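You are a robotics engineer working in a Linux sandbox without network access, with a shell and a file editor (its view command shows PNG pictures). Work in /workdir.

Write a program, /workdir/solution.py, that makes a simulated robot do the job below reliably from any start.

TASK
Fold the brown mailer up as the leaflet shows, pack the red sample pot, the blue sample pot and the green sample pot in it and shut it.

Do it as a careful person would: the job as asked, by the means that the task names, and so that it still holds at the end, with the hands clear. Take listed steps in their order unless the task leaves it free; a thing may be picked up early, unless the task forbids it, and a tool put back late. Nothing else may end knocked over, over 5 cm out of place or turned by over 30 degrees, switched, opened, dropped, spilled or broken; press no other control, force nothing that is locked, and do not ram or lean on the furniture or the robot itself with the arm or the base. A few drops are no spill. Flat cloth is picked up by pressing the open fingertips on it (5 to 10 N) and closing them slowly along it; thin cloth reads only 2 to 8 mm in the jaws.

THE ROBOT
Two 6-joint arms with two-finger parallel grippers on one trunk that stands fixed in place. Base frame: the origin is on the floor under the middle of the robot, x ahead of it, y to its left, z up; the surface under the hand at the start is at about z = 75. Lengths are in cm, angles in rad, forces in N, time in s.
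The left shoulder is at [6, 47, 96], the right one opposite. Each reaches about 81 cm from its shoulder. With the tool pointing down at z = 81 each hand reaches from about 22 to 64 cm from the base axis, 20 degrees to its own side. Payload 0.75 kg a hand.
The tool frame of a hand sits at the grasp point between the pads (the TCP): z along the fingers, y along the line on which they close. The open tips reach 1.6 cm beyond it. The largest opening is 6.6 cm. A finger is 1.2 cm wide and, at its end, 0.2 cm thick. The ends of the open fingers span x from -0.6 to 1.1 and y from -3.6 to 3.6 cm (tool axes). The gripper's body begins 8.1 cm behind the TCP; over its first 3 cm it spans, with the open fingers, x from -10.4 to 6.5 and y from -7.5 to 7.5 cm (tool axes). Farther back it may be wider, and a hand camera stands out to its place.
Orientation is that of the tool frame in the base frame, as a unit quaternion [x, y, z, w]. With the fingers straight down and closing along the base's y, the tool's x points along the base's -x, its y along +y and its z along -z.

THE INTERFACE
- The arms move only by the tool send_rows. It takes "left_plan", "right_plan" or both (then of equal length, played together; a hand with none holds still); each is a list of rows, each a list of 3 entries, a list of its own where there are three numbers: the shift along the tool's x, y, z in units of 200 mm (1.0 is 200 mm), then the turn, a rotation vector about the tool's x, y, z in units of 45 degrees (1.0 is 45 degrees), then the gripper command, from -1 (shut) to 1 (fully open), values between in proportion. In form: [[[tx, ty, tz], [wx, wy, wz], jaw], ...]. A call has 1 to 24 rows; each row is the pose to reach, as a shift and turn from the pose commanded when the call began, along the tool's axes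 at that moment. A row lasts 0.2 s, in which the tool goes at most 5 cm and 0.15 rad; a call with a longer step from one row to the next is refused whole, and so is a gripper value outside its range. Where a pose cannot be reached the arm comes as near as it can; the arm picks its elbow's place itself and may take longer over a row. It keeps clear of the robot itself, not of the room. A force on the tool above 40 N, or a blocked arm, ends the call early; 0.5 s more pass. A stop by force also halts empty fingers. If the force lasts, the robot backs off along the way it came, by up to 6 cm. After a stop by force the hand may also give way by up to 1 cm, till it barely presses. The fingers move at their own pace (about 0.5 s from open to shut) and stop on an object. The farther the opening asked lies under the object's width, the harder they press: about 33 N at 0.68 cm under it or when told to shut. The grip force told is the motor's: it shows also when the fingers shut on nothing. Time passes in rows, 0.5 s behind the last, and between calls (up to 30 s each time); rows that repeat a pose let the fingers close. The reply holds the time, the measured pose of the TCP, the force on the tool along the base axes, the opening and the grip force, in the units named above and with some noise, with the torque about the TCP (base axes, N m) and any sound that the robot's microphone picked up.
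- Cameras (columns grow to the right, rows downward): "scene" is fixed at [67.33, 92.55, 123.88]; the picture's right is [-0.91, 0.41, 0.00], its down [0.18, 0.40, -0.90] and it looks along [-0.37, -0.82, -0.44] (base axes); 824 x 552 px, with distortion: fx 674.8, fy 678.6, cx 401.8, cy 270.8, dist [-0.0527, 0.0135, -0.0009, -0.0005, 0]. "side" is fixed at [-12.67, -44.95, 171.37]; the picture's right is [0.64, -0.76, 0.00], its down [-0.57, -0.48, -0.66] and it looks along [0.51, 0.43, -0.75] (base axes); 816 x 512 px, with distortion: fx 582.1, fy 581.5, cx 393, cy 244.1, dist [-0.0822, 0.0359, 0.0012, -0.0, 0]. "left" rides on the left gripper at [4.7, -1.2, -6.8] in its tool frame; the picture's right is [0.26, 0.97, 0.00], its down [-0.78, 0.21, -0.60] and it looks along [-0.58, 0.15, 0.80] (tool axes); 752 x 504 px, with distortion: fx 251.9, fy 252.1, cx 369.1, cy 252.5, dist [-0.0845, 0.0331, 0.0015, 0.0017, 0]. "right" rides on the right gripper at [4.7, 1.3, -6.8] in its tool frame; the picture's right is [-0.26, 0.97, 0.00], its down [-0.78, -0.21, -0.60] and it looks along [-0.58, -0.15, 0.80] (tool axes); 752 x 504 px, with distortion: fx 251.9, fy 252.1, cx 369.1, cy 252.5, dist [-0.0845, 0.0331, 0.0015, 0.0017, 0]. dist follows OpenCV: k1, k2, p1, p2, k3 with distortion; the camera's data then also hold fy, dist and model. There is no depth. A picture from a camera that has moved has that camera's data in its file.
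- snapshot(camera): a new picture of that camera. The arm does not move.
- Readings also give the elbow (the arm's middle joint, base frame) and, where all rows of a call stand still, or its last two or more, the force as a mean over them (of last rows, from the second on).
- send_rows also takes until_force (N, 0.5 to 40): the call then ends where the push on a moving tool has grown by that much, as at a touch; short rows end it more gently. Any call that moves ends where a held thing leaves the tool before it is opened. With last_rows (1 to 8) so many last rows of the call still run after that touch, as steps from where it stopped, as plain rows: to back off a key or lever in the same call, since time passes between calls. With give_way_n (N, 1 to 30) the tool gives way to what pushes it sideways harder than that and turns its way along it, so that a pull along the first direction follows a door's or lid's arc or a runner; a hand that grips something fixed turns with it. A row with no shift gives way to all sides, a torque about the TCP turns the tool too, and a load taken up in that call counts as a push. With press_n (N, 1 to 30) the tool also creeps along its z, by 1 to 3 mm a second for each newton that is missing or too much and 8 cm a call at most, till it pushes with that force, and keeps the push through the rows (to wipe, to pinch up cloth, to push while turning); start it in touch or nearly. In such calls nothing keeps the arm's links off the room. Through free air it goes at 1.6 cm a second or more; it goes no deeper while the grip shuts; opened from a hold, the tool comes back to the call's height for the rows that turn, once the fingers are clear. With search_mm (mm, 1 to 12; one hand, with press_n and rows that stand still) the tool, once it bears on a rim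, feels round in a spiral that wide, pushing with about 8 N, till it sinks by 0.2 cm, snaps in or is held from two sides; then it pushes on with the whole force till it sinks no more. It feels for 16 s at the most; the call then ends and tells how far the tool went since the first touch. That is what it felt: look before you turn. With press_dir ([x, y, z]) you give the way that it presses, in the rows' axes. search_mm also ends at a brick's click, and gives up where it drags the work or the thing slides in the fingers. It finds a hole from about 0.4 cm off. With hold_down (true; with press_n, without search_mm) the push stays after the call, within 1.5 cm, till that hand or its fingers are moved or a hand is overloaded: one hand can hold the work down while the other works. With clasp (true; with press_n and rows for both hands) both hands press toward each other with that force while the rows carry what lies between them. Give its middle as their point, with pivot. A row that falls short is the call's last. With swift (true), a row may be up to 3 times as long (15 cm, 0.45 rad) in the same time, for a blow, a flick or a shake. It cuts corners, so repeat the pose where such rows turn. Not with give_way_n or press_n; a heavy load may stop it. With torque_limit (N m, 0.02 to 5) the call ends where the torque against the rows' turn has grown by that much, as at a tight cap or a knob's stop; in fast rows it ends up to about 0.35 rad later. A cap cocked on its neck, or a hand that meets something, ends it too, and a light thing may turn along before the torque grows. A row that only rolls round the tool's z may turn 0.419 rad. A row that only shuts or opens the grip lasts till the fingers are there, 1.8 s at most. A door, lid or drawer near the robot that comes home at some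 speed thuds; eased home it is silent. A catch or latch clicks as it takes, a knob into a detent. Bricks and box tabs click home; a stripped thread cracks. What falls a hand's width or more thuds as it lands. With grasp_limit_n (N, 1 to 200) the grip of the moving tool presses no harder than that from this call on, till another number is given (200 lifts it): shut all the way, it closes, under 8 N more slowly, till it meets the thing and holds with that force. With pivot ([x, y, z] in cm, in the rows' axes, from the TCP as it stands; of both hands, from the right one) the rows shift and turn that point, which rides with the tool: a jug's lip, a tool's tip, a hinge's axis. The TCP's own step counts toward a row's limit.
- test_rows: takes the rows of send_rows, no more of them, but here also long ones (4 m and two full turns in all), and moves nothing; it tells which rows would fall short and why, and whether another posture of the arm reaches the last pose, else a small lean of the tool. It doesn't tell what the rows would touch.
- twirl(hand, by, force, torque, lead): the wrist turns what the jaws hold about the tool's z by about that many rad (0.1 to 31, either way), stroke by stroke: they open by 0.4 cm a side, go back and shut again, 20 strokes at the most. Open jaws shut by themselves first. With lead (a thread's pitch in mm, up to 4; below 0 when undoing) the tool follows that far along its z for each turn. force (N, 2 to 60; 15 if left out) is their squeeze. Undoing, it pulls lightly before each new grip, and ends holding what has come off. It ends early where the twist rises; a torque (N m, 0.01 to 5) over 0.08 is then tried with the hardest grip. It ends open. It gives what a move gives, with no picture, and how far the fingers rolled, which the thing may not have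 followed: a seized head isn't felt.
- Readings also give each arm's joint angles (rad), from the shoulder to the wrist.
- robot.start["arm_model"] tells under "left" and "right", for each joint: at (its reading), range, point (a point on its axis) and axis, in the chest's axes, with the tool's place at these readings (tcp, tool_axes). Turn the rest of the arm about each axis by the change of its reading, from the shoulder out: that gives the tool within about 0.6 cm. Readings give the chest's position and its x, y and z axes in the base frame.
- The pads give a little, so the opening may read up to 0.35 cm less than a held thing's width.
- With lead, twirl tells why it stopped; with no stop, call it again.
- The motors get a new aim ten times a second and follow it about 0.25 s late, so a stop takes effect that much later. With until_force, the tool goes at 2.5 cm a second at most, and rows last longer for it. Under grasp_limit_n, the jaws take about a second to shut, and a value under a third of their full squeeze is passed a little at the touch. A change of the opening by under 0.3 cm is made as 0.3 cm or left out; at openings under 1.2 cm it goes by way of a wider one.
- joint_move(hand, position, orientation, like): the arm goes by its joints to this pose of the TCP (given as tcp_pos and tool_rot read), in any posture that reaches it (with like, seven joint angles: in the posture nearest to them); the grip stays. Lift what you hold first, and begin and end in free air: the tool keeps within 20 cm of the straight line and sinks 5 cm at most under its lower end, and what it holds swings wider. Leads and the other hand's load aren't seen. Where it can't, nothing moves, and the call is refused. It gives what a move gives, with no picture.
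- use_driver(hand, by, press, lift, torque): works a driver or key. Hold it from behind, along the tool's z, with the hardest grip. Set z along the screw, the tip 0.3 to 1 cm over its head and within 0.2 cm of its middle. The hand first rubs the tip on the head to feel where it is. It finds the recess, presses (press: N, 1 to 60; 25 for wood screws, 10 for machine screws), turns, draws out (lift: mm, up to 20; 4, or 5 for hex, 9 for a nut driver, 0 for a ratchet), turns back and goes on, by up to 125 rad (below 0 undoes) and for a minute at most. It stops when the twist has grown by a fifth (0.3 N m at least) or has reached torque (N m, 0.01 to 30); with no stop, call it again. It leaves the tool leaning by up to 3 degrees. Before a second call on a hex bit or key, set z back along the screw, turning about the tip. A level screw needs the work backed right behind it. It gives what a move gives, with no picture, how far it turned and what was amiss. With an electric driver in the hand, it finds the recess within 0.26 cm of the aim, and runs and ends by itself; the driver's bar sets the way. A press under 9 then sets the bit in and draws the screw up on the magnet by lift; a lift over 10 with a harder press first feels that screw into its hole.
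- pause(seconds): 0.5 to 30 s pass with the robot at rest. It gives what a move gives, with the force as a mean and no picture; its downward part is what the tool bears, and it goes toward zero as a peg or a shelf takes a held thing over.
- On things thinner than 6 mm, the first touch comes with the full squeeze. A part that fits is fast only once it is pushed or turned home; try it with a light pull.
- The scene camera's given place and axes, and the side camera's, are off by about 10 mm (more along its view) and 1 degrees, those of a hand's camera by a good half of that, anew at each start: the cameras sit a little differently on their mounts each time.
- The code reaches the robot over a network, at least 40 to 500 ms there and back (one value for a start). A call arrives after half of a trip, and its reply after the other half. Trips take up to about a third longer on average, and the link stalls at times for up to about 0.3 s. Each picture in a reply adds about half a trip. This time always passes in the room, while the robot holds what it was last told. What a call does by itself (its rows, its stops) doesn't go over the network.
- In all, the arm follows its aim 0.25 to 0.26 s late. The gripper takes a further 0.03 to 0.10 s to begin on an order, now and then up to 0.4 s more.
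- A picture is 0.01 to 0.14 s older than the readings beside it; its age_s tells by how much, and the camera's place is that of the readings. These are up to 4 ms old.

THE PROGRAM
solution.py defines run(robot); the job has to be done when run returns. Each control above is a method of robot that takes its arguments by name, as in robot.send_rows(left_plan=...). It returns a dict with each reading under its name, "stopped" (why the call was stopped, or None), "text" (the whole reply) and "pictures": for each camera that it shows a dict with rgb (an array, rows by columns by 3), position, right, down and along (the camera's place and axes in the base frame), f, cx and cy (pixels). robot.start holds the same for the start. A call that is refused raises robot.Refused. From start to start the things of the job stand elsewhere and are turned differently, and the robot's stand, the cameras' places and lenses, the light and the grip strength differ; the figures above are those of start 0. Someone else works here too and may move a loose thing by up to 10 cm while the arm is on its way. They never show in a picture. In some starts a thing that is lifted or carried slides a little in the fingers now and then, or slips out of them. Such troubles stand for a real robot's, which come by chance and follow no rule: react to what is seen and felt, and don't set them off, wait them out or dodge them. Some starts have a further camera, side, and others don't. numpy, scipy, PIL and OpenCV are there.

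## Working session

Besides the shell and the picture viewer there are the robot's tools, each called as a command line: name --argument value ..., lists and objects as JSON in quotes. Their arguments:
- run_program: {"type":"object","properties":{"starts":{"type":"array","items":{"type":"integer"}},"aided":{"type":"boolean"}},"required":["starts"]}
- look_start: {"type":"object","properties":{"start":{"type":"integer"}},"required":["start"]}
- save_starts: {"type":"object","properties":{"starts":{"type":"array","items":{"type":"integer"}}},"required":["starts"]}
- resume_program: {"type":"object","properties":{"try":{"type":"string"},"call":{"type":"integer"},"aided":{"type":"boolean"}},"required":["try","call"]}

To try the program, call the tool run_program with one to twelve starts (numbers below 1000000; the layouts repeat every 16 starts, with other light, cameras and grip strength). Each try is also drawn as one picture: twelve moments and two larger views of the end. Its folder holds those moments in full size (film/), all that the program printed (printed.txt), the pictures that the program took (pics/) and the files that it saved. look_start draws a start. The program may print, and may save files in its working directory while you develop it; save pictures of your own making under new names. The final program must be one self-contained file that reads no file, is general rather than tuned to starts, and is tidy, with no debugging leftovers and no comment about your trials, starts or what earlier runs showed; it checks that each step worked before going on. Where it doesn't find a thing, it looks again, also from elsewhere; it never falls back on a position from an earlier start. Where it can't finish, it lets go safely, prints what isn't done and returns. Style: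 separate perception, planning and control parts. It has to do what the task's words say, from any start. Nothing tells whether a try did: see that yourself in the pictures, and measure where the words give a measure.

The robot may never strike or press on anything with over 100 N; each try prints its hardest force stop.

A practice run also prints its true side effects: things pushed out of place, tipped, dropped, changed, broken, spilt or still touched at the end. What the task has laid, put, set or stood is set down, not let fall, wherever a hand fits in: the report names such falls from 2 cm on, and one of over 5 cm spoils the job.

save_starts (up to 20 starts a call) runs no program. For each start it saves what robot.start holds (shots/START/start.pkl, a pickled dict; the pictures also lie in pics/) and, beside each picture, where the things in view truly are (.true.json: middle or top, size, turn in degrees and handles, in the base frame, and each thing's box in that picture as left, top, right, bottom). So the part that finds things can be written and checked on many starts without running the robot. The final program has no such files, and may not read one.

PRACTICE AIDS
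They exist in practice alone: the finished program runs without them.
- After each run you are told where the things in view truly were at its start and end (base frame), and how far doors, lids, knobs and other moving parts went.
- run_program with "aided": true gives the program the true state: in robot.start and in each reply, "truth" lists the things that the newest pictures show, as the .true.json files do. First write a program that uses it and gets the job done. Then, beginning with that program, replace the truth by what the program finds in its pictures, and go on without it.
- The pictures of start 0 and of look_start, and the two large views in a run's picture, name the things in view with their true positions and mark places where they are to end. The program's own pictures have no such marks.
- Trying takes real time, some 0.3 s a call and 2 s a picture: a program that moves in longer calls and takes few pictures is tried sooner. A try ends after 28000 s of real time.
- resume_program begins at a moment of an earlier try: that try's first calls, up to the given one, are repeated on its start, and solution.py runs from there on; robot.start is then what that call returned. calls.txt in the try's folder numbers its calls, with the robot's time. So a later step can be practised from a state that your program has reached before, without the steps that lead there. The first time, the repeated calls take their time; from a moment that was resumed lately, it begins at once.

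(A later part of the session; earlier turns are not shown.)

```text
truly, parts that move: brown mailer front wall turns from 90 (shut) to 0 (open) degrees: 0 at the start, 0 to 149.6 on the way, 89.2 at the end; brown mailer right front ear turns from 90 (shut) to 0 (open) degrees: -0 at the start, -33.4 to 159.7 on the way, 89.5 at the end; brown mailer right outer wall turns from 90 (shut) to 0 (open) degrees: -0 at the start, -9.5 to 90.5 on the way, 89.6 at the end; brown mailer back wall turns from 90 (shut) to 0 (open) degrees: -0 at the start, -0.2 to 150.3 on the way, 91.2 at the end; brown mailer right wall top turns from 90 (shut) to 0 (open) degrees: 0 at the start, -0.9 to 98.2 on the way, 81.3 at the end; brown mailer left front ear turns from 90 (shut) to 0 (open) degrees: -0 at the start, -31.3 to 159.3 on the way, 89.5 at the end; brown mailer left outer wall turns from 90 (shut) to 0 (open) degrees: -0 at the start, -0 to 90.5 on the way, 89.6 at the end; brown mailer right back ear turns from 90 (shut) to 0 (open) degrees: 0 at the start, -38.2 to 157.1 on the way, 89.5 at the end

start 93: the program ran to its end; ended at 1643 s after 934 calls; force stops 0; side effects: none; picture: runs/076_start93/film.png
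truly, at the start (base frame, cm): brown mailer middle [28.3, 8.8, 75.1], turned -58.0 degrees; red sample pot middle [28.0, -35.4, 77.2], turned 16.0 degrees; brown mailer inside top [28.6, 9.0, 75.3], turned -58.0 degrees; blue sample pot middle [25.9, -28.2, 77.2], turned 16.0 degrees; green sample pot middle [23.8, -21.0, 77.2], turned 16.0 degrees; brown mailer right outer wall middle [35.0, -1.8, 75.1], turned to -0.0 degrees (shut 90.0, open 0.0); brown mailer right back ear middle [42.0, 3.8, 75.1], turned to 0.0 degrees (shut 90.0, open 0.0); brown mailer right wall top middle [36.8, -4.7, 75.1], turned to 0.0 degrees (shut 90.0, open 0.0); brown mailer right inner wall middle [38.7, -7.6, 75.1], turned to 0.0 degrees (shut 90.0, open 0.0); brown mailer right front ear middle [27.0, -5.8, 75.1], turned to -0.0 degrees (shut 90.0, open 0.0); brown mailer back wall middle [35.9, 13.7, 75.1], turned to -0.0 degrees (shut 90.0, open 0.0); spray bottle trigger middle [43.0, -55.8, 97.5], turned to -0.0 degrees (shut 0.0, open 20.0); brown mailer front wall middle [20.7, 4.0, 75.1], turned to 0.0 degrees (shut 90.0, open 0.0); brown mailer right lid wing middle [49.1, 9.5, 75.1], turned to 0.0 degrees (shut 90.0, open 0.0); brown mailer lid middle [43.5, 18.4, 75.1], turned to -0.0 degrees (shut 90.0, open 0.0); brown mailer left back ear middle [29.6, 23.4, 75.1], turned to 0.0 degrees (shut 90.0, open 0.0)
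truly, at the end (base frame, cm): brown mailer middle [34.9, 12.4, 75.1], turned -76.0 degrees; red sample pot middle [39.5, 9.3, 77.0], turned 10.0 degrees; brown mailer inside top [35.3, 12.5, 75.3], turned -76.0 degrees; green sample pot middle [37.3, 12.6, 77.0], turned 59.0 degrees; sample board middle [25.9, -28.2, 75.2], turned 16.0 degrees; brown mailer left wall top middle [32.7, 21.2, 81.5], turned to 80.8 degrees (shut 90.0, open 0.0); brown mailer left outer wall middle [32.6, 21.5, 78.3], turned to 89.6 degrees (shut 90.0, open 0.0); brown mailer right wall top middle [37.2, 3.7, 81.5], turned to 81.7 degrees (shut 90.0, open 0.0); brown mailer left back ear middle [35.8, 21.9, 78.1], turned to 89.5 degrees (shut 90.0, open 0.0); brown mailer left inner wall middle [32.8, 20.8, 78.5], turned to 98.4 degrees (shut 90.0, open 0.0); brown mailer left lid wing middle [33.1, 19.9, 78.9], turned to 103.1 degrees (shut 90.0, open 0.0); brown mailer right front ear middle [33.9, 2.9, 78.2], turned to 89.5 degrees (shut 90.0, open 0.0); brown mailer right outer wall middle [37.2, 3.4, 78.3], turned to 89.6 degrees (shut 90.0, open 0.0); brown mailer right inner wall middle [37.1, 4.0, 78.4], turned to 97.6 degrees (shut 90.0, open 0.0); brown mailer right lid wing middle [36.9, 5.0, 78.9], turned to 103.1 degrees (shut 90.0, open 0.0); old toothbrush middle [43.0, -41.0, 75.8], turned -86.0 degrees
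truly, parts that move: brown mailer right outer wall turns from 90 (shut) to 0 (open) degrees: -0 at the start, -13.9 to 90.6 on the way, 89.6 at the end; brown mailer right back ear turns from 90 (shut) to 0 (open) degrees: 0 at the start, -37.5 to 168.6 on the way, 89.6 at the end; brown mailer right wall top turns from 90 (shut) to 0 (open) degrees: 0 at the start, -0.9 to 98 on the way, 81.7 at the end; brown mailer right inner wall turns from 90 (shut) to 0 (open) degrees: 0 at the start, 0 to 107.2 on the way, 97.6 at the end; brown mailer right front ear turns from 90 (shut) to 0 (open) degrees: -0 at the start, -34.2 to 163 on the way, 89.5 at the end; brown mailer back wall turns from 90 (shut) to 0 (open) degrees: -0 at the start, -0.1 to 150.2 on the way, 91.1 at the end; spray bottle trigger turns from 0 (shut) to 20 (open) degrees: -0 at the start, -0 to -0 on the way, -0 at the end; brown mailer front wall turns from 90 (shut) to 0 (open) degrees: 0 at the start, 0 to 149.7 on the way, 89.3 at the end

start 94: the program ran to its end; ended at 2017 s after 1246 calls; force stops 1, the hardest at 40 N; side effects: mailer lid is still touched; mailer left dust is still touched; picture: runs/076_start94/film.png
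truly, at the start (base frame, cm): brown mailer middle [30.0, 16.7, 75.1], turned -85.0 degrees; red sample pot middle [39.6, -12.5, 77.2], turned -95.0 degrees; brown mailer inside top [30.4, 16.7, 75.3], turned -85.0 degrees; blue sample pot middle [47.1, -13.1, 77.2], turned -94.0 degrees; green sample pot middle [54.6, -13.7, 77.2], turned -94.0 degrees; brown mailer back wall middle [39.0, 17.5, 75.1], turned to -0.0 degrees (shut 90.0, open 0.0); brown mailer right outer wall middle [31.1, 4.2, 75.1], turned to -0.0 degrees (shut 90.0, open 0.0); brown mailer right back ear middle [39.9, 5.9, 75.1], turned to 0.0 degrees (shut 90.0, open 0.0); brown mailer front wall middle [21.0, 15.9, 75.1], turned to -0.0 degrees (shut 90.0, open 0.0); brown mailer right wall top middle [31.4, 0.7, 75.1], turned to 0.0 degrees (shut 90.0, open 0.0); brown mailer right front ear middle [22.1, 4.3, 75.1], turned to -0.0 degrees (shut 90.0, open 0.0); brown mailer left outer wall middle [28.9, 29.1, 75.1], turned to -0.0 degrees (shut 90.0, open 0.0); brown mailer lid middle [47.9, 18.2, 75.1], turned to -0.0 degrees (shut 90.0, open 0.0); brown mailer left back ear middle [37.9, 29.0, 75.1], turned to 0.0 degrees (shut 90.0, open 0.0); brown mailer right inner wall middle [31.7, -2.7, 75.1], turned to 0.0 degrees (shut 90.0, open 0.0); brown mailer right lid wing middle [48.9, 7.7, 75.1], turned to 0.0 degrees (shut 90.0, open 0.0)
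truly, at the end (base frame, cm): brown mailer middle [35.9, 19.7, 75.2], turned -94.0 degrees; red sample pot middle [39.0, 14.9, 77.0], turned -143.0 degrees; brown mailer inside top [36.3, 19.6, 75.3], turned -94.0 degrees; blue sample pot middle [39.9, 23.2, 77.0], turned -136.0 degrees; green sample pot middle [39.7, 19.0, 77.0], turned -105.0 degrees; brown mailer left lid wing middle [38.2, 25.4, 85.8], turned to 172.0 degrees (shut 90.0, open 0.0); brown mailer right lid wing middle [37.2, 9.0, 85.8], turned to 7.6 degrees (shut 90.0, open 0.0); brown mailer left wall top middle [36.5, 28.7, 81.4], turned to 93.3 degrees (shut 90.0, open 0.0); brown mailer lid middle [38.1, 19.5, 85.9], turned to 38.6 degrees (shut 90.0, open 0.0); brown mailer right wall top middle [35.3, 10.7, 81.4], turned to 94.9 degrees (shut 90.0, open 0.0); brown mailer left inner wall middle [36.4, 28.3, 78.3], turned to 86.0 degrees (shut 90.0, open 0.0); brown mailer left outer wall middle [36.5, 29.0, 78.3], turned to 89.6 degrees (shut 90.0, open 0.0); brown mailer left back ear middle [39.7, 28.4, 78.2], turned to 89.5 degrees (shut 90.0, open 0.0); brown mailer tuck flap middle [31.9, 19.9, 89.5], turned to 68.6 degrees (shut 90.0, open 0.0); brown mailer right back ear middle [38.6, 10.5, 78.2], turned to 89.5 degrees (shut 90.0, open 0.0); brown mailer left front ear middle [33.2, 28.8, 78.2], turned to 89.5 degrees (shut 90.0, open 0.0)
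truly, parts that move: brown mailer back wall turns from 90 (shut) to 0 (open) degrees: -0 at the start, -0.1 to 149.7 on the way, 90.3 at the end; brown mailer right outer wall turns from 90 (shut) to 0 (open) degrees: -0 at the start, -6.2 to 90.6 on the way, 89.6 at the end; brown mailer right back ear turns from 90 (shut) to 0 (open) degrees: 0 at the start, -35.3 to 157 on the way, 89.5 at the end; brown mailer front wall turns from 90 (shut) to 0 (open) degrees: -0 at the start, -0 to 149.1 on the way, 90 at the end; brown mailer right wall top turns from 90 (shut) to 0 (open) degrees: 0 at the start, -0.9 to 98.4 on the way, 94.9 at the end; brown mailer right front ear turns from 90 (shut) to 0 (open) degrees: -0 at the start, -31.7 to 158.8 on the way, 89.5 at the end; brown mailer left outer wall turns from 90 (shut) to 0 (open) degrees: -0 at the start, -0 to 90.5 on the way, 89.6 at the end; brown mailer lid turns from 90 (shut) to 0 (open) degrees: -0 at the start, -0.4 to 42.8 on the way, 38.6 at the end

start 95: the program ran to its end; ended at 2056 s after 995 calls; force stops 0; side effects: none; picture: runs/076_start95/film.png
truly, at the start (base frame, cm): brown mailer middle [39.4, 14.7, 75.1], turned -47.0 degrees; red sample pot middle [27.4, -15.1, 77.2], turned -99.0 degrees; brown mailer inside top [39.7, 15.0, 75.3], turned -47.0 degrees; blue sample pot middle [34.9, -16.3, 77.2], turned -99.0 degrees; green sample pot middle [42.3, -17.5, 77.2], turned -99.0 degrees; brown mailer front wall middle [32.7, 8.6, 75.1], turned to 0.0 degrees (shut 90.0, open 0.0); brown mailer left front ear middle [25.0, 17.3, 75.1], turned to -0.0 degrees (shut 90.0, open 0.0); brown mailer left outer wall middle [30.9, 23.9, 75.1], turned to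 -0.0 degrees (shut 90.0, open 0.0); brown mailer left wall top middle [28.6, 26.5, 75.1], turned to 0.0 degrees (shut 90.0, open 0.0); brown mailer back wall middle [46.1, 20.8, 75.1], turned to -0.0 degrees (shut 90.0, open 0.0); brown mailer right front ear middle [40.7, 0.1, 75.1], turned to -0.0 degrees (shut 90.0, open 0.0); brown mailer left back ear middle [38.1, 29.3, 75.1], turned to 0.0 degrees (shut 90.0, open 0.0); brown mailer left inner wall middle [26.3, 29.0, 75.1], turned to 0.0 degrees (shut 90.0, open 0.0); brown mailer right outer wall middle [47.8, 5.5, 75.1], turned to -0.0 degrees (shut 90.0, open 0.0); sample board middle [34.9, -16.3, 75.2], turned -99.0 degrees; brown mailer right wall top middle [50.2, 2.9, 75.1], turned to 0.0 degrees (shut 90.0, open 0.0)
truly, at the end (base frame, cm): brown mailer middle [37.2, 17.8, 75.1], turned -82.0 degrees; red sample pot middle [40.3, 15.2, 77.0], turned -130.0 degrees; brown mailer inside top [37.6, 17.9, 75.3], turned -82.0 degrees; blue sample pot middle [39.5, 21.6, 77.0], turned -117.0 degrees; brown mailer left wall top middle [35.9, 26.8, 81.5], turned to 81.3 degrees (shut 90.0, open 0.0); sample board middle [34.8, -16.3, 75.2], turned -99.0 degrees; brown mailer left front ear middle [32.7, 26.3, 78.2], turned to 89.5 degrees (shut 90.0, open 0.0); brown mailer left outer wall middle [35.9, 27.1, 78.3], turned to 89.6 degrees (shut 90.0, open 0.0); brown mailer left inner wall middle [36.0, 26.4, 78.5], turned to 98.0 degrees (shut 90.0, open 0.0); brown mailer left lid wing middle [36.2, 25.4, 78.9], turned to 103.1 degrees (shut 90.0, open 0.0); brown mailer left back ear middle [39.1, 27.2, 78.1], turned to 89.5 degrees (shut 90.0, open 0.0); brown mailer lid middle [37.2, 17.8, 81.2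], turned to 91.1 degrees (shut 90.0, open 0.0); spray bottle trigger middle [48.0, -50.8, 97.5], turned to -0.0 degrees (shut 0.0, open 20.0); old toothbrush middle [48.0, -36.0, 75.8], turned -86.0 degrees; brown mailer front wall middle [31.3, 17.0, 78.3], turned to 89.2 degrees (shut 90.0, open 0.0); brown mailer tuck flap middle [31.6, 17.0, 78.2], turned to 88.5 degrees (shut 90.0, open 0.0)
truly, parts that move: brown mailer front wall turns from 90 (shut) to 0 (open) degrees: 0 at the start, 0 to 149.4 on the way, 89.2 at the end; brown mailer left front ear turns from 90 (shut) to 0 (open) degrees: -0 at the start, -30.5 to 160.4 on the way, 89.5 at the end; brown mailer left outer wall turns from 90 (shut) to 0 (open) degrees: -0 at the start, -0.1 to 90.5 on the way, 89.6 at the end; brown mailer left wall top turns from 90 (shut) to 0 (open) degrees: 0 at the start, 0 to 98.4 on the way, 81.3 at the end; brown mailer back wall turns from 90 (shut) to 0 (open) degrees: -0 at the start, -0.2 to 149.4 on the way, 91.2 at the end; brown mailer right front ear turns from 90 (shut) to 0 (open) degrees: -0 at the start, -32.5 to 159.2 on the way, 89.5 at the end; brown mailer left back ear turns from 90 (shut) to 0 (open) degrees: 0 at the start, -31.2 to 160 on the way, 89.5 at the end; brown mailer left inner wall turns from 90 (shut) to 0 (open) degrees: 0 at the start, -0.4 to 109.5 on the way, 98 at the end
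```

```bash
cd /workdir; for s in 80 81 82 83 86 88 89 90 92 93 94 95; do echo "=== $s: $(grep -c '^== step' runs/076_start$s/log.txt) steps; $(grep '^== step' runs/076_start$s/log.txt | tail -1)"; grep -E "Trouble|FAILED|MOVED|REFUSED|!!|HOOK" runs/076_start$s/log.txt | cut -c1-200 | head -14; done; cat dev/lg.sh
```

```text
=== 80: 15 steps; == step14 done: call 850 t=1557 cpu=2
Trouble: no free way for the left arm.
  !! [115] t=191 raise_wall>swing_wall>reach>begin>travel>route
  [661] MOVED red sample pot [34.8, -10.0, 76.7] [33.7, -9.9, 76.7]
  [662] MOVED red sample pot [33.7, -9.9, 76.7] [29.5, -9.9, 76.7]
  [663] MOVED red sample pot [29.5, -9.9, 76.7] [28.5, -9.8, 76.7]
  [698] MOVED red sample pot [37.5, 16.9, 77.0] [37.8, 18.4, 77.5]
  [819] MOVED red sample pot [38.2, 18.0, 77.0] [38.3, 19.0, 77.0]
  [819] MOVED blue sample pot [38.8, 24.3, 77.0] [39.0, 25.3, 77.0]
  [819] MOVED green sample pot [34.6, 21.4, 77.0] [34.7, 22.4, 77.0]
=== 81: 13 steps; == step12 done: call 816 t=1365 cpu=1
  [862] MOVED red sample pot [38.9, 12.7, 77.1] [39.6, 11.7, 77.4]
  [862] MOVED blue sample pot [36.7, 18.8, 77.1] [37.4, 17.8, 77.4]
  [862] MOVED green sample pot [34.0, 14.3, 77.3] [34.8, 13.4, 77.9]
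  [863] MOVED red sample pot [39.6, 11.7, 77.4] [40.8, 10.8, 77.8]
  [863] MOVED blue sample pot [37.4, 17.8, 77.4] [39.0, 17.1, 77.8]
  [863] MOVED green sample pot [34.8, 13.4, 77.9] [36.2, 12.8, 78.8]
  [864] MOVED red sample pot [40.8, 10.8, 77.8] [41.1, 12.5, 77.3]
  [864] MOVED blue sample pot [39.0, 17.1, 77.8] [40.2, 19.3, 77.3]
  [864] MOVED green sample pot [36.2, 12.8, 78.8] [37.4, 15.3, 77.8]
  [865] MOVED green sample pot [37.4, 15.3, 77.8] [36.9, 15.9, 77.1]
Trouble: the left wing is not between the fingers.
  !! [866] t=1454 fold_flaps>fold_wing
  [892] MOVED blue sample pot [38.3, 20.6, 77.0] [40.2, 21.0, 77.1]
  [892] MOVED green sample pot [36.0, 16.3, 77.0] [37.2, 17.2, 77.2]
=== 82: 15 steps; == step14 done: call 819 t=1389 cpu=2
=== 83: 10 steps; == step9 done: call 578 t=1035 cpu=2
  [177] MOVED dry dropping [77.7, 37.0, 113.5] [84.0, 40.6, 113.7]
Trouble: the left arm fell short of its path.
  !! [603] t=1070 pack>take_pot>follow>g>follow>play
Trouble: the left arm fell short of its path.
  !! [624] t=1100 pack>take_pot>follow>g>follow>play
Trouble: the left arm fell short of its path.
  !! [647] t=1132 pack>take_pot>follow>g>follow>play
FAILED <function steps.<locals>.stage.<locals>.f at 0x7f85537dad40> Trouble('gave up') []
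=== 86: 15 steps; == step14 done: call 819 t=1519 cpu=2
  [632] MOVED red sample pot [38.1, 12.2, 77.0] [38.3, 15.3, 77.3]
  [786] MOVED blue sample pot [38.6, 21.3, 77.0] [38.5, 22.3, 77.0]
  [803] MOVED red sample pot [39.2, 16.4, 77.0] [38.2, 16.1, 77.0]
  [803] MOVED blue sample pot [39.2, 22.5, 77.0] [38.0, 22.6, 77.0]
  [803] MOVED green sample pot [35.4, 18.8, 77.0] [34.3, 18.6, 77.0]
=== 88: 10 steps; == step9 done: call 617 t=1248 cpu=4
Trouble: the left arm fell short of its path.
  !! [656] t=1320 pack>take_pot>settle>settle>change>change>follow>g>follow>play
Trouble: the left arm fell short of its path.
  !! [675] t=1351 pack>take_pot>follow>g>follow>play
Trouble: the left arm fell short of its path.
  !! [694] t=1382 pack>take_pot>follow>g>follow>play
FAILED <function steps.<locals>.stage.<locals>.f at 0x7f388df0ad40> Trouble('gave up') []
=== 89: 15 steps; == step14 done: call 834 t=1629 cpu=2
  [171] MOVED dry dropping [77.7, 37.0, 113.5] [84.0, 40.6, 113.7]
  [816] MOVED dry dropping [84.0, 40.6, 113.7] [77.7, 37.0, 113.5]
  [822] MOVED red sample pot [40.8, 12.4, 77.0] [39.6, 12.3, 77.0]
  [822] MOVED blue sample pot [40.7, 18.9, 77.0] [39.4, 19.1, 77.0]
  [822] MOVED green sample pot [36.7, 15.6, 77.0] [35.5, 15.6, 77.0]
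=== 90: 15 steps; == step14 done: call 785 t=1519 cpu=2
=== 92: 15 steps; == step14 done: call 811 t=1566 cpu=2
Trouble: the mailer does not follow the hand that holds it.
  !! [281] t=586 fold_ear>push_ear>check_hold
=== 93: 15 steps; == step14 done: call 934 t=1643 cpu=2
  [760] MOVED green sample pot [33.6, 11.3, 77.7] [35.0, 11.1, 77.7]
Trouble: the left wing is not between the fingers.
  !! [763] t=1340 fold_flaps>fold_wing
  [768] MOVED blue sample pot [38.1, 15.7, 77.0] [39.1, 16.0, 77.1]
  [768] MOVED green sample pot [35.3, 12.0, 77.1] [36.1, 12.7, 77.1]
  [811] MOVED red sample pot [38.0, 8.3, 77.1] [38.7, 7.6, 77.3]
  [811] MOVED blue sample pot [36.0, 14.3, 77.1] [36.7, 13.5, 77.3]
  [811] MOVED green sample pot [34.2, 10.2, 77.2] [34.9, 9.5, 77.6]
  [812] MOVED red sample pot [38.7, 7.6, 77.3] [39.6, 6.5, 77.7]
  [812] MOVED blue sample pot [36.7, 13.5, 77.3] [37.9, 12.6, 77.7]
  [812] MOVED green sample pot [34.9, 9.5, 77.6] [35.9, 8.6, 78.5]
  [813] MOVED red sample pot [39.6, 6.5, 77.7] [40.0, 7.9, 77.3]
  [813] MOVED blue sample pot [37.9, 12.6, 77.7] [38.5, 14.5, 77.3]
  [813] MOVED green sample pot [35.9, 8.6, 78.5] [37.7, 10.9, 77.6]
=== 94: 13 steps; == step12 done: call 999 t=1637 cpu=2
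Trouble: the mailer does not follow the hand that holds it.
  !! [309] t=562 fold_ear>push_ear>check_hold
  [840] MOVED red sample pot [33.8, 0.3, 76.7] [32.8, 0.0, 76.7]
  [841] MOVED red sample pot [32.8, 0.0, 76.7] [25.8, -2.2, 76.7]
Trouble: the red pot is not where it was set down.
  !! [899] t=1484 pack
  [1044] MOVED red sample pot [39.0, 11.6, 77.1] [39.7, 10.7, 77.4]
  [1044] MOVED blue sample pot [37.0, 17.8, 77.1] [37.6, 16.8, 77.4]
  [1044] MOVED green sample pot [34.3, 13.5, 77.3] [35.0, 12.5, 77.9]
  [1045] MOVED red sample pot [39.7, 10.7, 77.4] [40.6, 9.6, 78.1]
  [1045] MOVED blue sample pot [37.6, 16.8, 77.4] [38.7, 15.8, 78.0]
  [1045] MOVED green sample pot [35.0, 12.5, 77.9] [36.1, 11.6, 79.4]
  [1046] MOVED red sample pot [40.6, 9.6, 78.1] [42.7, 9.4, 77.7]
  [1046] MOVED blue sample pot [38.7, 15.8, 78.0] [41.4, 16.5, 77.8]
=== 95: 15 steps; == step14 done: call 995 t=2056 cpu=2
  [681] MOVED red sample pot [40.2, 12.1, 77.0] [40.5, 14.3, 77.5]
  [856] MOVED red sample pot [37.8, 14.7, 77.0] [38.9, 14.3, 77.0]
  [856] MOVED green sample pot [34.3, 18.1, 77.0] [35.0, 17.3, 77.0]
Trouble: the right wing is not between the fingers.
  !! [858] t=1752 fold_flaps>fold_wing
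  [882] MOVED red sample pot [38.0, 13.9, 77.0] [40.8, 14.5, 77.1]
  [882] MOVED blue sample pot [38.9, 19.9, 77.0] [40.2, 20.5, 77.1]
  [882] MOVED green sample pot [34.4, 17.3, 77.0] [36.5, 16.9, 77.2]
  [956] MOVED red sample pot [40.4, 14.4, 77.0] [41.4, 14.3, 77.0]
  [964] MOVED blue sample pot [40.7, 20.5, 77.0] [40.3, 21.5, 77.0]
  [964] MOVED green sample pot [37.0, 16.8, 77.0] [36.6, 17.8, 77.0]
# lg.sh RUN_startS from-step [to-step]
grep -v "settle\|grip F\|^   TRUE\|PRESS\|pinched" runs/$1/log.txt | sed -n "/step$2 done/,/step${3:-99} done/p" | sed -e 's/m=.*| TRUE/T/' -e 's/, 75\.[0-9]\]/]/' -e 's/ (the readings.*//' -e 's/stopped in //' | cut -c1-${W:-170}
```

```bash
cd /workdir; W=220 sh dev/lg.sh 076_start83 9 | head -40; echo; sed -n '/^59[0-9] /,/^60[4] /p' runs/076_start83/trace.txt | cut -c1-130; grep -E "^(59[5-9]|60[0-4])" runs/076_start83/calls.txt | cut -c1-300
```

```text
== step9 done: call 578 t=1035 cpu=2
  place [36.71 15.48  1.76]
  [594] look#27 T [36.8, 15.1] 2.0 tilt0 front=90 back=90 lbe=90 lfe=90 lo=90 lt=81 li=99 rbe=90 rfe=90 ro=90 rt=81 ri=98
  [603] send_rows None ["left hand out of reach, approached as far as the arm can: row 7 (row 7: the arm would meet the robot's body; short by 0.4 cm and 0.0 rad)"]
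Trouble: the left arm fell short of its path.
  !! [603] t=1070 pack>take_pot>follow>g>follow>play
  [613] look#29 T [36.8, 15.1] 2.0 tilt0 front=90 back=90 lbe=90 lfe=90 lo=90 lt=81 li=99 rbe=90 rfe=90 ro=90 rt=81 ri=98
  place [36.87 15.26  2.18]
  [624] send_rows None ["left hand out of reach, approached as far as the arm can: row 7 (row 7: the arm would meet the robot's body; short by 0.7 cm and 0.0 rad)"]
Trouble: the left arm fell short of its path.
  !! [624] t=1100 pack>take_pot>follow>g>follow>play
  [634] look#31 T [36.8, 15.1] 2.0 tilt0 front=90 back=90 lbe=90 lfe=90 lo=90 lt=81 li=99 rbe=90 rfe=90 ro=90 rt=81 ri=98
  place [36.78 15.13  2.17]
  [647] send_rows None ["left hand out of reach, approached as far as the arm can: row 7 (row 7: the arm would meet the robot's body; short by 0.6 cm and 0.0 rad)"]
Trouble: the left arm fell short of its path.
  !! [647] t=1132 pack>take_pot>follow>g>follow>play
FAILED <function steps.<locals>.stage.<locals>.f at 0x7f85537dad40> Trouble('gave up') []

590 travel<park r [-5.8 -6.7 8.3] e[0.2 0.2 0.2] p[0 0 0] w6.58 F0 f[4 8 -3] | [36.8, 15.1] 2.0 t0 front=90 back=90 lbe=90 lfe=90 
593 view_from<look r [-10.8 -35.2 26.3] e[0.0 0.0 -0.3] p[0 0 0] w6.58 F0 f[4 6 2] | [36.8, 15.1] 2.0 t0 front=90 back=90 lbe=90 l
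595 travel<take_pot l [0.0 12.6 27.0] e[-0.0 -0.1 -0.2] p[0 0 0] w5.58 F0 f[-6 1 -2] | [36.8, 15.1] 2.0 t0 front=90 back=90 lbe=90
598 settle<take_pot l [-10.9 -27.6 7.9] e[0.1 0.0 0.2] p[0 0 0] w5.58 F0 f[-2 11 1] | [36.8, 15.1] 2.0 t0 front=90 back=90 lbe=90 
599 settle<take_pot l [-10.6 -27.4 7.9] e[-0.1 -0.1 0.2] p[0 0 0] w5.58 F0 f[2 -6 -1] | [36.8, 15.1] 2.0 t0 front=90 back=90 lbe=9
600 settle<take_pot l [-10.8 -27.5 7.8] e[-0.0 -0.0 0.3] p[0 0 0] w5.58 F0 f[3 -13 -2] | [36.8, 15.1] 2.0 t0 front=90 back=90 lbe=
601 settle<take_pot l [-10.8 -27.5 7.8] e[-0.0 -0.0 0.3] p[0 0 0] w5.58 F0 f[2 -8 -2] | [36.8, 15.1] 2.0 t0 front=90 back=90 lbe=9
603 take_pot<pack l [-10.2 -28.0 3.0] e[-0.1 0.1 -0.9] p[0 0 0] w5.58 F0 f[0 -4 2] | [36.8, 15.1] 2.0 t0 front=90 back=90 lbe=90 l
605 let_go<clear_hands l [-10.1 -27.9 2.9] e[-0.0 -0.0 0.1] p[0 0 0] w5.58 F0 f[1 -4 1] | [36.8, 15.1] 2.0 t0 front=90 back=90 lbe
606 let_go<clear_hands l [-10.1 -27.8 2.8] e[-0.0 -0.2 0.2] p[0 0 0] w6.58 F0 f[-0 1 2] | [36.8, 15.1] 2.0 t0 front=90 back=90 lbe
607 draw_back<let_go l [-12.3 -26.6 8.2] e[0.1 0.0 0.3] p[0 0 0] w6.58 F0 f[3 -12 -2] | [36.8, 15.1] 2.0 t0 front=90 back=90 lbe=9
612 view_from<look l [-7.1 6.1 24.9] e[0.1 -0.1 -0.2] p[0 0 0] w6.58 F0 f[-2 6 -2] | [36.8, 15.1] 2.0 t0 front=90 back=90 lbe=90 l
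615 view_from<find_pots l [-7.0 6.0 24.9] e[0.1 0.0 -0.2] p[0 0 0] w6.58 F0 f[-2 4 -1] | [36.8, 15.1] 2.0 t0 front=90 back=90 lbe=
618 travel<take_pot l [-7.0 6.0 24.9] e[0.0 0.1 -0.3] p[0 0 0] w5.58 F0 f[-1 2 0] | [36.8, 15.1] 2.0 t0 front=90 back=90 lbe=90 lf
621 settle<take_pot l [-10.8 -27.6 8.0] e[0.1 0.1 0.1] p[0 0 0] w5.58 F0 f[-2 5 1] | [36.8, 15.1] 2.0 t0 front=90 back=90 lbe=90 l
622 settle<take_pot l [-10.8 -27.5 8.0] e[0.0 -0.0 0.1] p[0 0 0] w5.58 F0 f[0 2 -3] | [36.8, 15.1] 2.0 t0 front=90 back=90 lbe=90 
624 take_pot<pack l [-10.1 -27.9 3.0] e[-0.1 0.1 -0.8] p[0 0 0] w5.58 F0 f[0 0 2] | [36.8, 15.1] 2.0 t0 front=90 back=90 lbe=90 lf
626 let_go<clear_hands l [-10.0 -27.9 2.8] e[-0.1 -0.1 0.1] p[0 0 0] w5.58 F0 f[-1 4 0] | [36.8, 15.1] 2.0 t0 front=90 back=90 lbe
627 let_go<clear_hands l [-10.0 -27.8 2.7] e[-0.1 -0.2 0.2] p[0 0 0] w6.58 F0 f[0 -6 1] | [36.8, 15.1] 2.0 t0 front=90 back=90 lbe
628 draw_back<let_go l [-12.2 -26.5 8.0] e[0.1 -0.0 0.4] p[0 0 0] w6.58 F0 f[3 -13 -3] | [36.8, 15.1] 2.0 t0 front=90 back=90 lbe=
633 view_from<look l [1.3 11.4 25.1] e[0.1 -0.1 -0.1] p[0 0 0] w6.58 F0 f[-6 3 -1] | [36.8, 15.1] 2.0 t0 front=90 back=90 lbe=90 l
636 view_from<find_pots l [1.4 11.5 25.2] e[-0.0 -0.0 -0.2] p[0 0 0] w6.58 F0 f[-6 2 -0] | [36.8, 15.1] 2.0 t0 front=90 back=90 lb
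639 travel<take_pot l [1.5 11.4 25.2] e[-0.0 0.0 -0.2] p[0 0 0] w5.58 F0 f[-2 1 1] | [36.8, 15.1] 2.0 t0 front=90 back=90 lbe=90 l
642 settle<take_pot l [-10.7 -27.3 8.0] e[0.1 -0.0 0.2] p[0 0 0] w5.58 F0 f[-2 11 1] | [36.8, 15.1] 2.0 t0 front=90 back=90 lbe=90
643 settle<take_pot l [-10.2 -27.3 8.1] e[-0.3 -0.0 -0.0] p[0 0 0] w5.58 F0 f[2 -2 -2] | [36.8, 15.1] 2.0 t0 front=90 back=90 lbe=
644 settle<take_pot l [-10.4 -27.4 8.2] e[-0.2 0.0 -0.1] p[0 0 0] w5.58 F0 f[2 -12 -1] | [36.8, 15.1] 2.0 t0 front=90 back=90 lbe=
645 settle<take_pot l [-10.6 -27.4 8.2] e[0.0 0.1 -0.1] p[0 0 0] w5.58 F0 f[2 -4 -1] | [36.8, 15.1] 2.0 t0 front=90 back=90 lbe=90
647 take_pot<pack l [-10.2 -27.9 3.1] e[0.0 0.2 -0.9] p[0 0 0] w5.58 F0 f[0 -2 2] | [36.8, 15.1] 2.0 t0 front=90 back=90 lbe=90 lf
649 let_go<clear_hands l [-10.2 -27.8 2.9] e[0.0 -0.1 0.1] p[0 0 0] w5.58 F0 f[-2 12 1] | [36.8, 15.1] 2.0 t0 front=90 back=90 lbe
650 let_go<clear_hands l [-10.2 -27.8 2.9] e[0.0 -0.1 0.2] p[0 0 0] w6.58 F0 f[1 -5 1] | [36.8, 15.1] 2.0 t0 front=90 back=90 lbe=
651 draw_back<let_go l [-12.5 -26.6 8.2] e[0.2 0.1 0.4] p[0 0 0] w6.58 F0 f[3 -13 -3] | [36.8, 15.1] 2.0 t0 front=90 back=90 lbe=9
595 1058.4 s send_rows
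596 1060.6 s joint_move
597 1062.2 s joint_move
598 1063.4 s pause
599 1064.8 s send_rows
600 1066.3 s send_rows
601 1067.8 s send_rows
602 1067.9 s snapshot
603 1070.2 s send_rows
604 1070.4 s snapshot
```

```bash
cd /workdir; cat src/e_move.py; cat src/a_base.py | sed -n 1,146p
```

```text
# ======================================================================================
# Control
# ======================================================================================

class Refusal(Trouble):
    """The robot did not take an order."""


class Link:
    """The robot, with its newest readings and the number of clicks that it has heard."""

    def __init__(self, robot):
        self.robot, self.reply, self.greys, self.clicks = robot, robot.start, defaultdict(list), 0

    def call(self, control, **arguments):
        try:
            self.reply = getattr(self.robot, control)(**arguments)
        except self.robot.Refused as refusal:
            raise Refusal(f"{control} was refused: {refusal}") from refusal
        return self.listen(self.reply)

    def listen(self, reply):
        self.clicks += "".join(re.findall("heard: .*", reply["text"])).count("click")
        return reply

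    def wait(self, seconds):
        self.call("pause", seconds=seconds)

    def view(self, camera):
        return View(self.listen(self.robot.snapshot(camera=camera))["pictures"][camera], self.greys[camera])


class Hand:
    """Leads one soft arm along true tip poses, making up for its joints' offsets, sag, friction and give."""
    STIFFNESS = np.array([43, 265, 227, 10, 37, 10.4]) * 100
    PLAY = np.array([2.5, 16, 6.5, 2.5, 3, 2.5]) * 1e-3
    TURNING = np.array([0.6, 1.0, 0.8, 0.3, 0.5, 0.3])
    SAG = np.array([0, -0.021, -0.007, 0, 0, 0])

    def __init__(self, link, name):
        self.link, self.name, self.arm = link, name, Arm(link.reply, name)
        self.offsets, self.bias, self.drift = np.zeros(6), np.zeros(6), np.zeros(6)
        self.mount = inverse(self.tip()) @ View(link.reply["pictures"][name], link.greys[name]).camera
        self.way = Way(self.tip(), self.width())
        self.restart()

    def read(self, key):
        return self.link.reply[f"{self.name}_{key}"]

    def readings(self):
        return np.array(self.read("joint angles"))[JOINTS]

    def joints(self):
        return self.readings() + self.offsets

    def tip(self):
        return self.arm.forward(self.joints())

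    def width(self):
        return self.read("grip_width")

    def balls(self):
        return self.arm.balls(self.joints(), self.width())

    def within_limits(self, q):
        return self.arm.room(q - self.offsets)

    def posture(self, T, near):
        options = [q for q in self.arm.postures(T) if self.within_limits(q) > 0.02]
        return min(options, key=lambda q: np.abs(q - near).sum(), default=None)

    def restart(self):
        """Takes the measured pose as the commanded one, as the robot does after a stop."""
        self.q = self.loaded = self.joints()
        self.motors, self.way = self.readings(), Way(self.tip(), self.way.width)

    def calibrate(self, offsets):
        change, self.offsets = offsets - self.offsets, offsets
        self.q, self.loaded = self.q + change, self.loaded + change
        self.way = self.way._replace(pose=self.arm.forward(self.q))

    def aim(self, way):
        """Advances to a way; gives the motor angles that bring the tip there with its push."""
        q = self.posture(way.pose, self.q)
        if q is None or np.abs(q - self.q).max() > 0.7:
            raise Trouble(f"the {self.name} arm cannot follow its path")
        T, points, axes = self.arm.chain(q)
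        loaded = q + np.cross(axes, T[:3, 3] - points) @ way.push / self.STIFFNESS
        self.drift = np.clip(self.drift + (loaded - self.loaded) / 0.002, -1, 1)
        self.q, self.loaded, self.way = q, loaded, way
        return loaded - self.offsets + self.bias + self.PLAY * self.drift

    def tool(self, motors):
        return self.arm.forward(motors) @ inverse(TIP)

    def targets(self, ways):
        """Advances along the ways; gives the motor angles and the opening for each."""
        state = (self.q, self.loaded, self.way, self.drift)
        try:
            return [(self.aim(way), way.width) for way in ways]
        except Trouble:
            self.q, self.loaded, self.way, self.drift = state
            raise

    def row(self, motors, width):
        step = inverse(self.tool(self.motors)) @ self.tool(motors)
        return [(step[:3, 3] / 20).tolist(), (rot_log(step[:3, :3]) / (np.pi / 4)).tolist(),
                float(np.clip(2 * width / OPEN - 1, -1, 1))]

    def play(self, ways, **options):
        """Goes through the ways, about one a row, and goes on where a flap springs out of the fingers."""
        rows, last = [], self.motors
        for motors, width in self.targets(ways):
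            count = int(np.max(np.divide(apart(self.tool(last), self.tool(motors)), (4.0, 0.12)))) + 1
            rows += [(last + (motors - last) * (i + 1) / count, width) for i in range(count)]
            last = motors
        while rows:
            call = rows[:24]
            reply = self.link.call("send_rows", **{f"{self.name}_plan": [self.row(*row) for row in call]}, **options)
            if sprung := re.search(r"row (\d+).*left the tool", reply["stopped"] or ""):
                self.motors, rows = self.readings(), rows[int(sprung[1]):] or rows[-1:]
            elif reply["stopped"] or "now the measured one" in reply["text"]:
                self.way = self.way._replace(width=call[-1][1])
                self.restart()
                raise Trouble(f"a move was stopped: {reply['stopped']}")
            elif short := re.search(r"out of reach.*?row (\d+)", reply["text"]):
                reached = [(self.motors, self.width()), *call][int(short[1]) - 1:][:2]
                self.way = self.way._replace(width=reached[1][1])
                self.restart()
                self.motors = (reached[0][0] + reached[1][0]) / 2
                raise Trouble(f"the {self.name} arm fell short of its path")
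            else:
                self.motors, rows = call[-1][0], rows[24:]

    def follow(self, ways, step=1.5, turn=0.09, rest=1):
        self.play(subdivide(self.way, ways, step, turn) + ways[-1:] * rest)

    def rub(self, ways, force):
        """Goes through the ways while the robot keeps the fingertips pressed down with this force."""
        self.play(ways, press_n=force, press_dir=(self.way.pose[:3, :3].T @ -UP).tolist())

    def stiffness(self):
        """The stiffness (N/cm) of the tip against card, which gives a little too."""
        T, points, axes = self.arm.chain(self.q)
        levers = np.cross(axes, T[:3, 3] - points)
        return np.linalg.inv(levers.T @ (levers / self.STIFFNESS[:, None]) + 0.15 * np.eye(3))

    def insist(self, ways, holder, limit):
        """Goes through the ways one by one, adding up to limit to their push where the work holds the tip back.

        The ways move along with the hand that holds the work, as far as that gives way."""
        start, extra = holder.tip(), np.zeros(3)
        for way in ways:
            give = difference(holder.tip(), start) * [1, 1, 0, 0, 0, 1]
            way, = placed(nudged(start, give) @ inverse(start), [way])
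            self.follow([way._replace(push=way.push + extra)], step=0.4, rest=0)
            extra = extra + 0.75 * self.stiffness() @ self.error()
            extra *= limit / max(np.linalg.norm(extra), limit)

    def change(self, rest=1, **changes):
        self.follow([self.way._replace(**changes)], rest=rest)

    def shift(self, shift, step=1.5, **changes):
        self.follow([self.way._replace(pose=shifted(self.way.pose, shift), **changes)], step)

    def draw_back(self, distance):
        """Draws the fingers straight back by this distance, or as far as the arm can."""
        q, reached = self.q, np.zeros(3)
        for shift in np.outer(np.linspace(0, -distance, 9), self.way.pose[:3, 2]):
            following = self.posture(shifted(self.way.pose, shift), q)
            if following is None or np.abs(following - q).max() > 0.45:
                break
            q, reached = following, shift
        self.shift(reached)

    def jump(self, q):
        """Goes to a posture by the joints; where the robot finds no way, by rows along the joints' line."""
        drift = np.sign(q - self.q)
        motors = np.clip(q - self.offsets + self.SAG + self.PLAY * drift, *(self.arm.limits + [0.02, -0.02]).T)
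        T = self.tool(motors)
        try:
            self.link.call("joint_move", hand=self.name, position=T[:3, 3].tolist(),
                           orientation=Rotation.from_matrix(T[:3, :3]).as_quat().tolist(),
                           like=np.insert(motors, 2, 0.0).tolist())
            self.q, self.loaded, self.motors, self.way = q, q, motors, Way(self.arm.forward(q), self.way.width)
            self.bias, self.drift = self.SAG.copy(), drift
        except Refusal:
            line = np.linspace(self.q, q, int(np.abs(q - self.q).max() / 0.08) + 2)[1:]
            self.bias = self.SAG.copy()
            self.play([Way(self.arm.forward(p), self.way.width) for p in (*line, q, q)])
        if self.link.reply["stopped"] or np.abs(self.joints() - q).max() > 0.15:
            self.restart()
            raise Trouble(f"the {self.name} arm did not get to its posture")

    def error(self):
        return self.way.pose[:3, 3] - self.tip()[:3, 3]

    def trim(self):
        """Learns, in free air, how far the joints rest from their aims."""
        self.bias = self.bias + self.q - self.joints()

    def settle(self, tolerance=0.15):
        """Brings the tip onto its aim, in free air, by the joints that count most in its error."""
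        if np.linalg.norm(self.error()) > tolerance:
            self.link.wait(0.5)
        for _ in range(3):
            if np.linalg.norm(self.error()) < tolerance:
                break
            T, points, axes = self.arm.chain(self.q)
            levers = np.linalg.norm(np.cross(axes, T[:3, 3] - points), axis=1) + 3
            miss = self.q - self.joints()
            miss *= np.abs(miss) * levers > tolerance / 2
            self.drift = np.where(miss, self.TURNING * np.sign(miss), self.drift)
            self.bias = self.bias + 0.85 * miss
            self.change(rest=3)

    def felt(self):
        """The force that the tip gives, from how far the joints are held off their motors."""
        T, points, axes = self.arm.chain(self.joints())
        torques = self.STIFFNESS * (self.motors - self.readings() - self.PLAY * self.drift - self.bias)
        trust = 1 / (0.7 * self.STIFFNESS * self.PLAY + 4)
        return np.linalg.lstsq(np.cross(axes, T[:3, 3] - points) * trust[:, None], torques * trust, rcond=None)[0]

    def touch_down(self, drop, force):
        """Sinks by about drop till the tips meet something, then presses with this force."""
        self.trim()
        self.shift(-UP * (drop + 0.2), step=0.3)
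        for _ in range(5):
            if self.error()[2] < -0.25 or self.error()[2] < -0.1 and self.read("contact_force")[2] > 16:
                return self.shift(-UP * self.error()[2], push=-UP * force)
            self.shift(-UP * 0.3)
        raise Trouble(f"the {self.name} hand found nothing to press on")

    def let_up(self):
        """Takes pressing fingertips off without dragging the work."""
        self.follow([Way(self.tip(), self.way.width, self.way.push)])
        self.change(push=np.zeros(3))
        self.shift(5 * UP)

    def grip(self):
        """Shuts the fingers; gives the thickness between them."""
        self.change(width=0.0, rest=4)
        return self.width()

    def squeeze(self, force, width=0.0):
        """Moves the fingers to this opening, and from now on presses them together no harder than this."""
        self.play([self.way._replace(width=width)] * 6, grasp_limit_n=force)
"""Folds the brown mailer, packs the three sample pots in it and shuts it.

Lengths are in cm, forces in N, and angles in degrees (joint angles in rad).
The parts are: geometry, models, perception, planning, control and the job itself.
"""
import re
from collections import defaultdict, namedtuple
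from contextlib import suppress
from copy import copy
from functools import partial
from itertools import product

import cv2
import numpy as np
from scipy.optimize import least_squares
from scipy.sparse.csgraph import dijkstra
from scipy.spatial import cKDTree
from scipy.spatial.distance import cdist
from scipy.spatial.transform import Rotation

TABLE = 75.0
UP = np.array([0.0, 0.0, 1.0])
HANDS = ("left", "right")
COLOURS = ("red", "blue", "green")


class Trouble(Exception):
    """A step did not go as planned."""


# ======================================================================================
# Geometry
# ======================================================================================

def unit(v):
    return np.asarray(v, float) / np.linalg.norm(v)


def cos_sin(degrees):
    return np.cos(np.radians(degrees)), np.sin(np.radians(degrees))


def pose(rotation, position):
    T = np.eye(4)
    T[:3, :3], T[:3, 3] = rotation, position
    return T


def inverse(T):
    return pose(T[:3, :3].T, -T[:3, :3].T @ T[:3, 3])


def apply(T, points):
    return np.asarray(points, float) @ T[:3, :3].T + T[:3, 3]


def shifted(T, shift):
    return pose(T[:3, :3], T[:3, 3] + shift)


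def rot_exp(vector):
    return Rotation.from_rotvec(vector).as_matrix()


def rot_log(matrix):
    return Rotation.from_matrix(matrix).as_rotvec()


def rot_y(rad):
    c, s = np.cos(rad), np.sin(rad)
    return np.array([[c, 0, s], [0, 1.0, 0], [-s, 0, c]])


def rot_z(rad):
    c, s = np.cos(rad), np.sin(rad)
    return np.array([[c, -s, 0], [s, c, 0], [0, 0, 1.0]])


def turn_about(point, axis, degrees):
    """The motion that turns space about an axis through a point."""
    R = rot_exp(np.radians(degrees) * np.asarray(axis, float))
    return pose(R, point - R @ point)


def nudged(T, change):
    """T shifted by change[:3] and turned about its own origin by change[3:]."""
    return pose(rot_exp(change[3:]) @ T[:3, :3], T[:3, 3] + change[:3])


def difference(A, B):
    """The change that nudges B into A."""
    return np.r_[A[:3, 3] - B[:3, 3], rot_log(A[:3, :3] @ B[:3, :3].T)]


def apart(A, B):
    """Distance (cm) and angle (rad) between two poses."""
    change = difference(A, B)
    return np.linalg.norm(change[:3]), np.linalg.norm(change[3:])


def blend(A, B, share):
    return nudged(A, share * difference(B, A))


def on_table(x, y, heading):
    return pose(rot_z(np.radians(heading)), [x, y, TABLE])


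def heading_of(T):
    return np.degrees(np.arctan2(T[1, 0], T[0, 0]))


def spot_of(T):
    return np.r_[T[:2, 3], heading_of(T)]


def set_down(place):
    """The place flat on the table under a tipped or lifted one."""
    return on_table(*spot_of(place))


def leaning(azimuth, lean, roll=0.0):
    """Fingers leaning from straight down toward an azimuth; at roll 0 they close levelly."""
    azimuth, lean, roll = np.radians([azimuth, lean, roll])
    return rot_z(azimuth) @ rot_y(-lean) @ np.diag([-1.0, 1, -1]) @ rot_z(roll)


def fingers_along(direction, closing):
    z = unit(direction)
    y = unit(closing - z * (z @ closing))
    return np.c_[np.cross(y, z), y, z]


def polygon_grid(corners, step):
    """Points that fill a convex polygon."""
    corners = np.array(corners, float)
    low, high = corners.min(0), corners.max(0)
    counts = np.maximum(np.round((high - low) / step), 1).astype(int)
    axes = [low[i] + (np.arange(counts[i]) + 0.5) * (high[i] - low[i]) / counts[i] for i in (0, 1)]
    grid = np.stack(np.meshgrid(*axes), -1).reshape(-1, 2)
    outline = corners.astype(np.float32)
    return grid[[cv2.pointPolygonTest(outline, tuple(map(float, p)), False) >= 0 for p in grid]]


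def at_height(points, z):
    return np.c_[points, np.full(len(points), z)]
```

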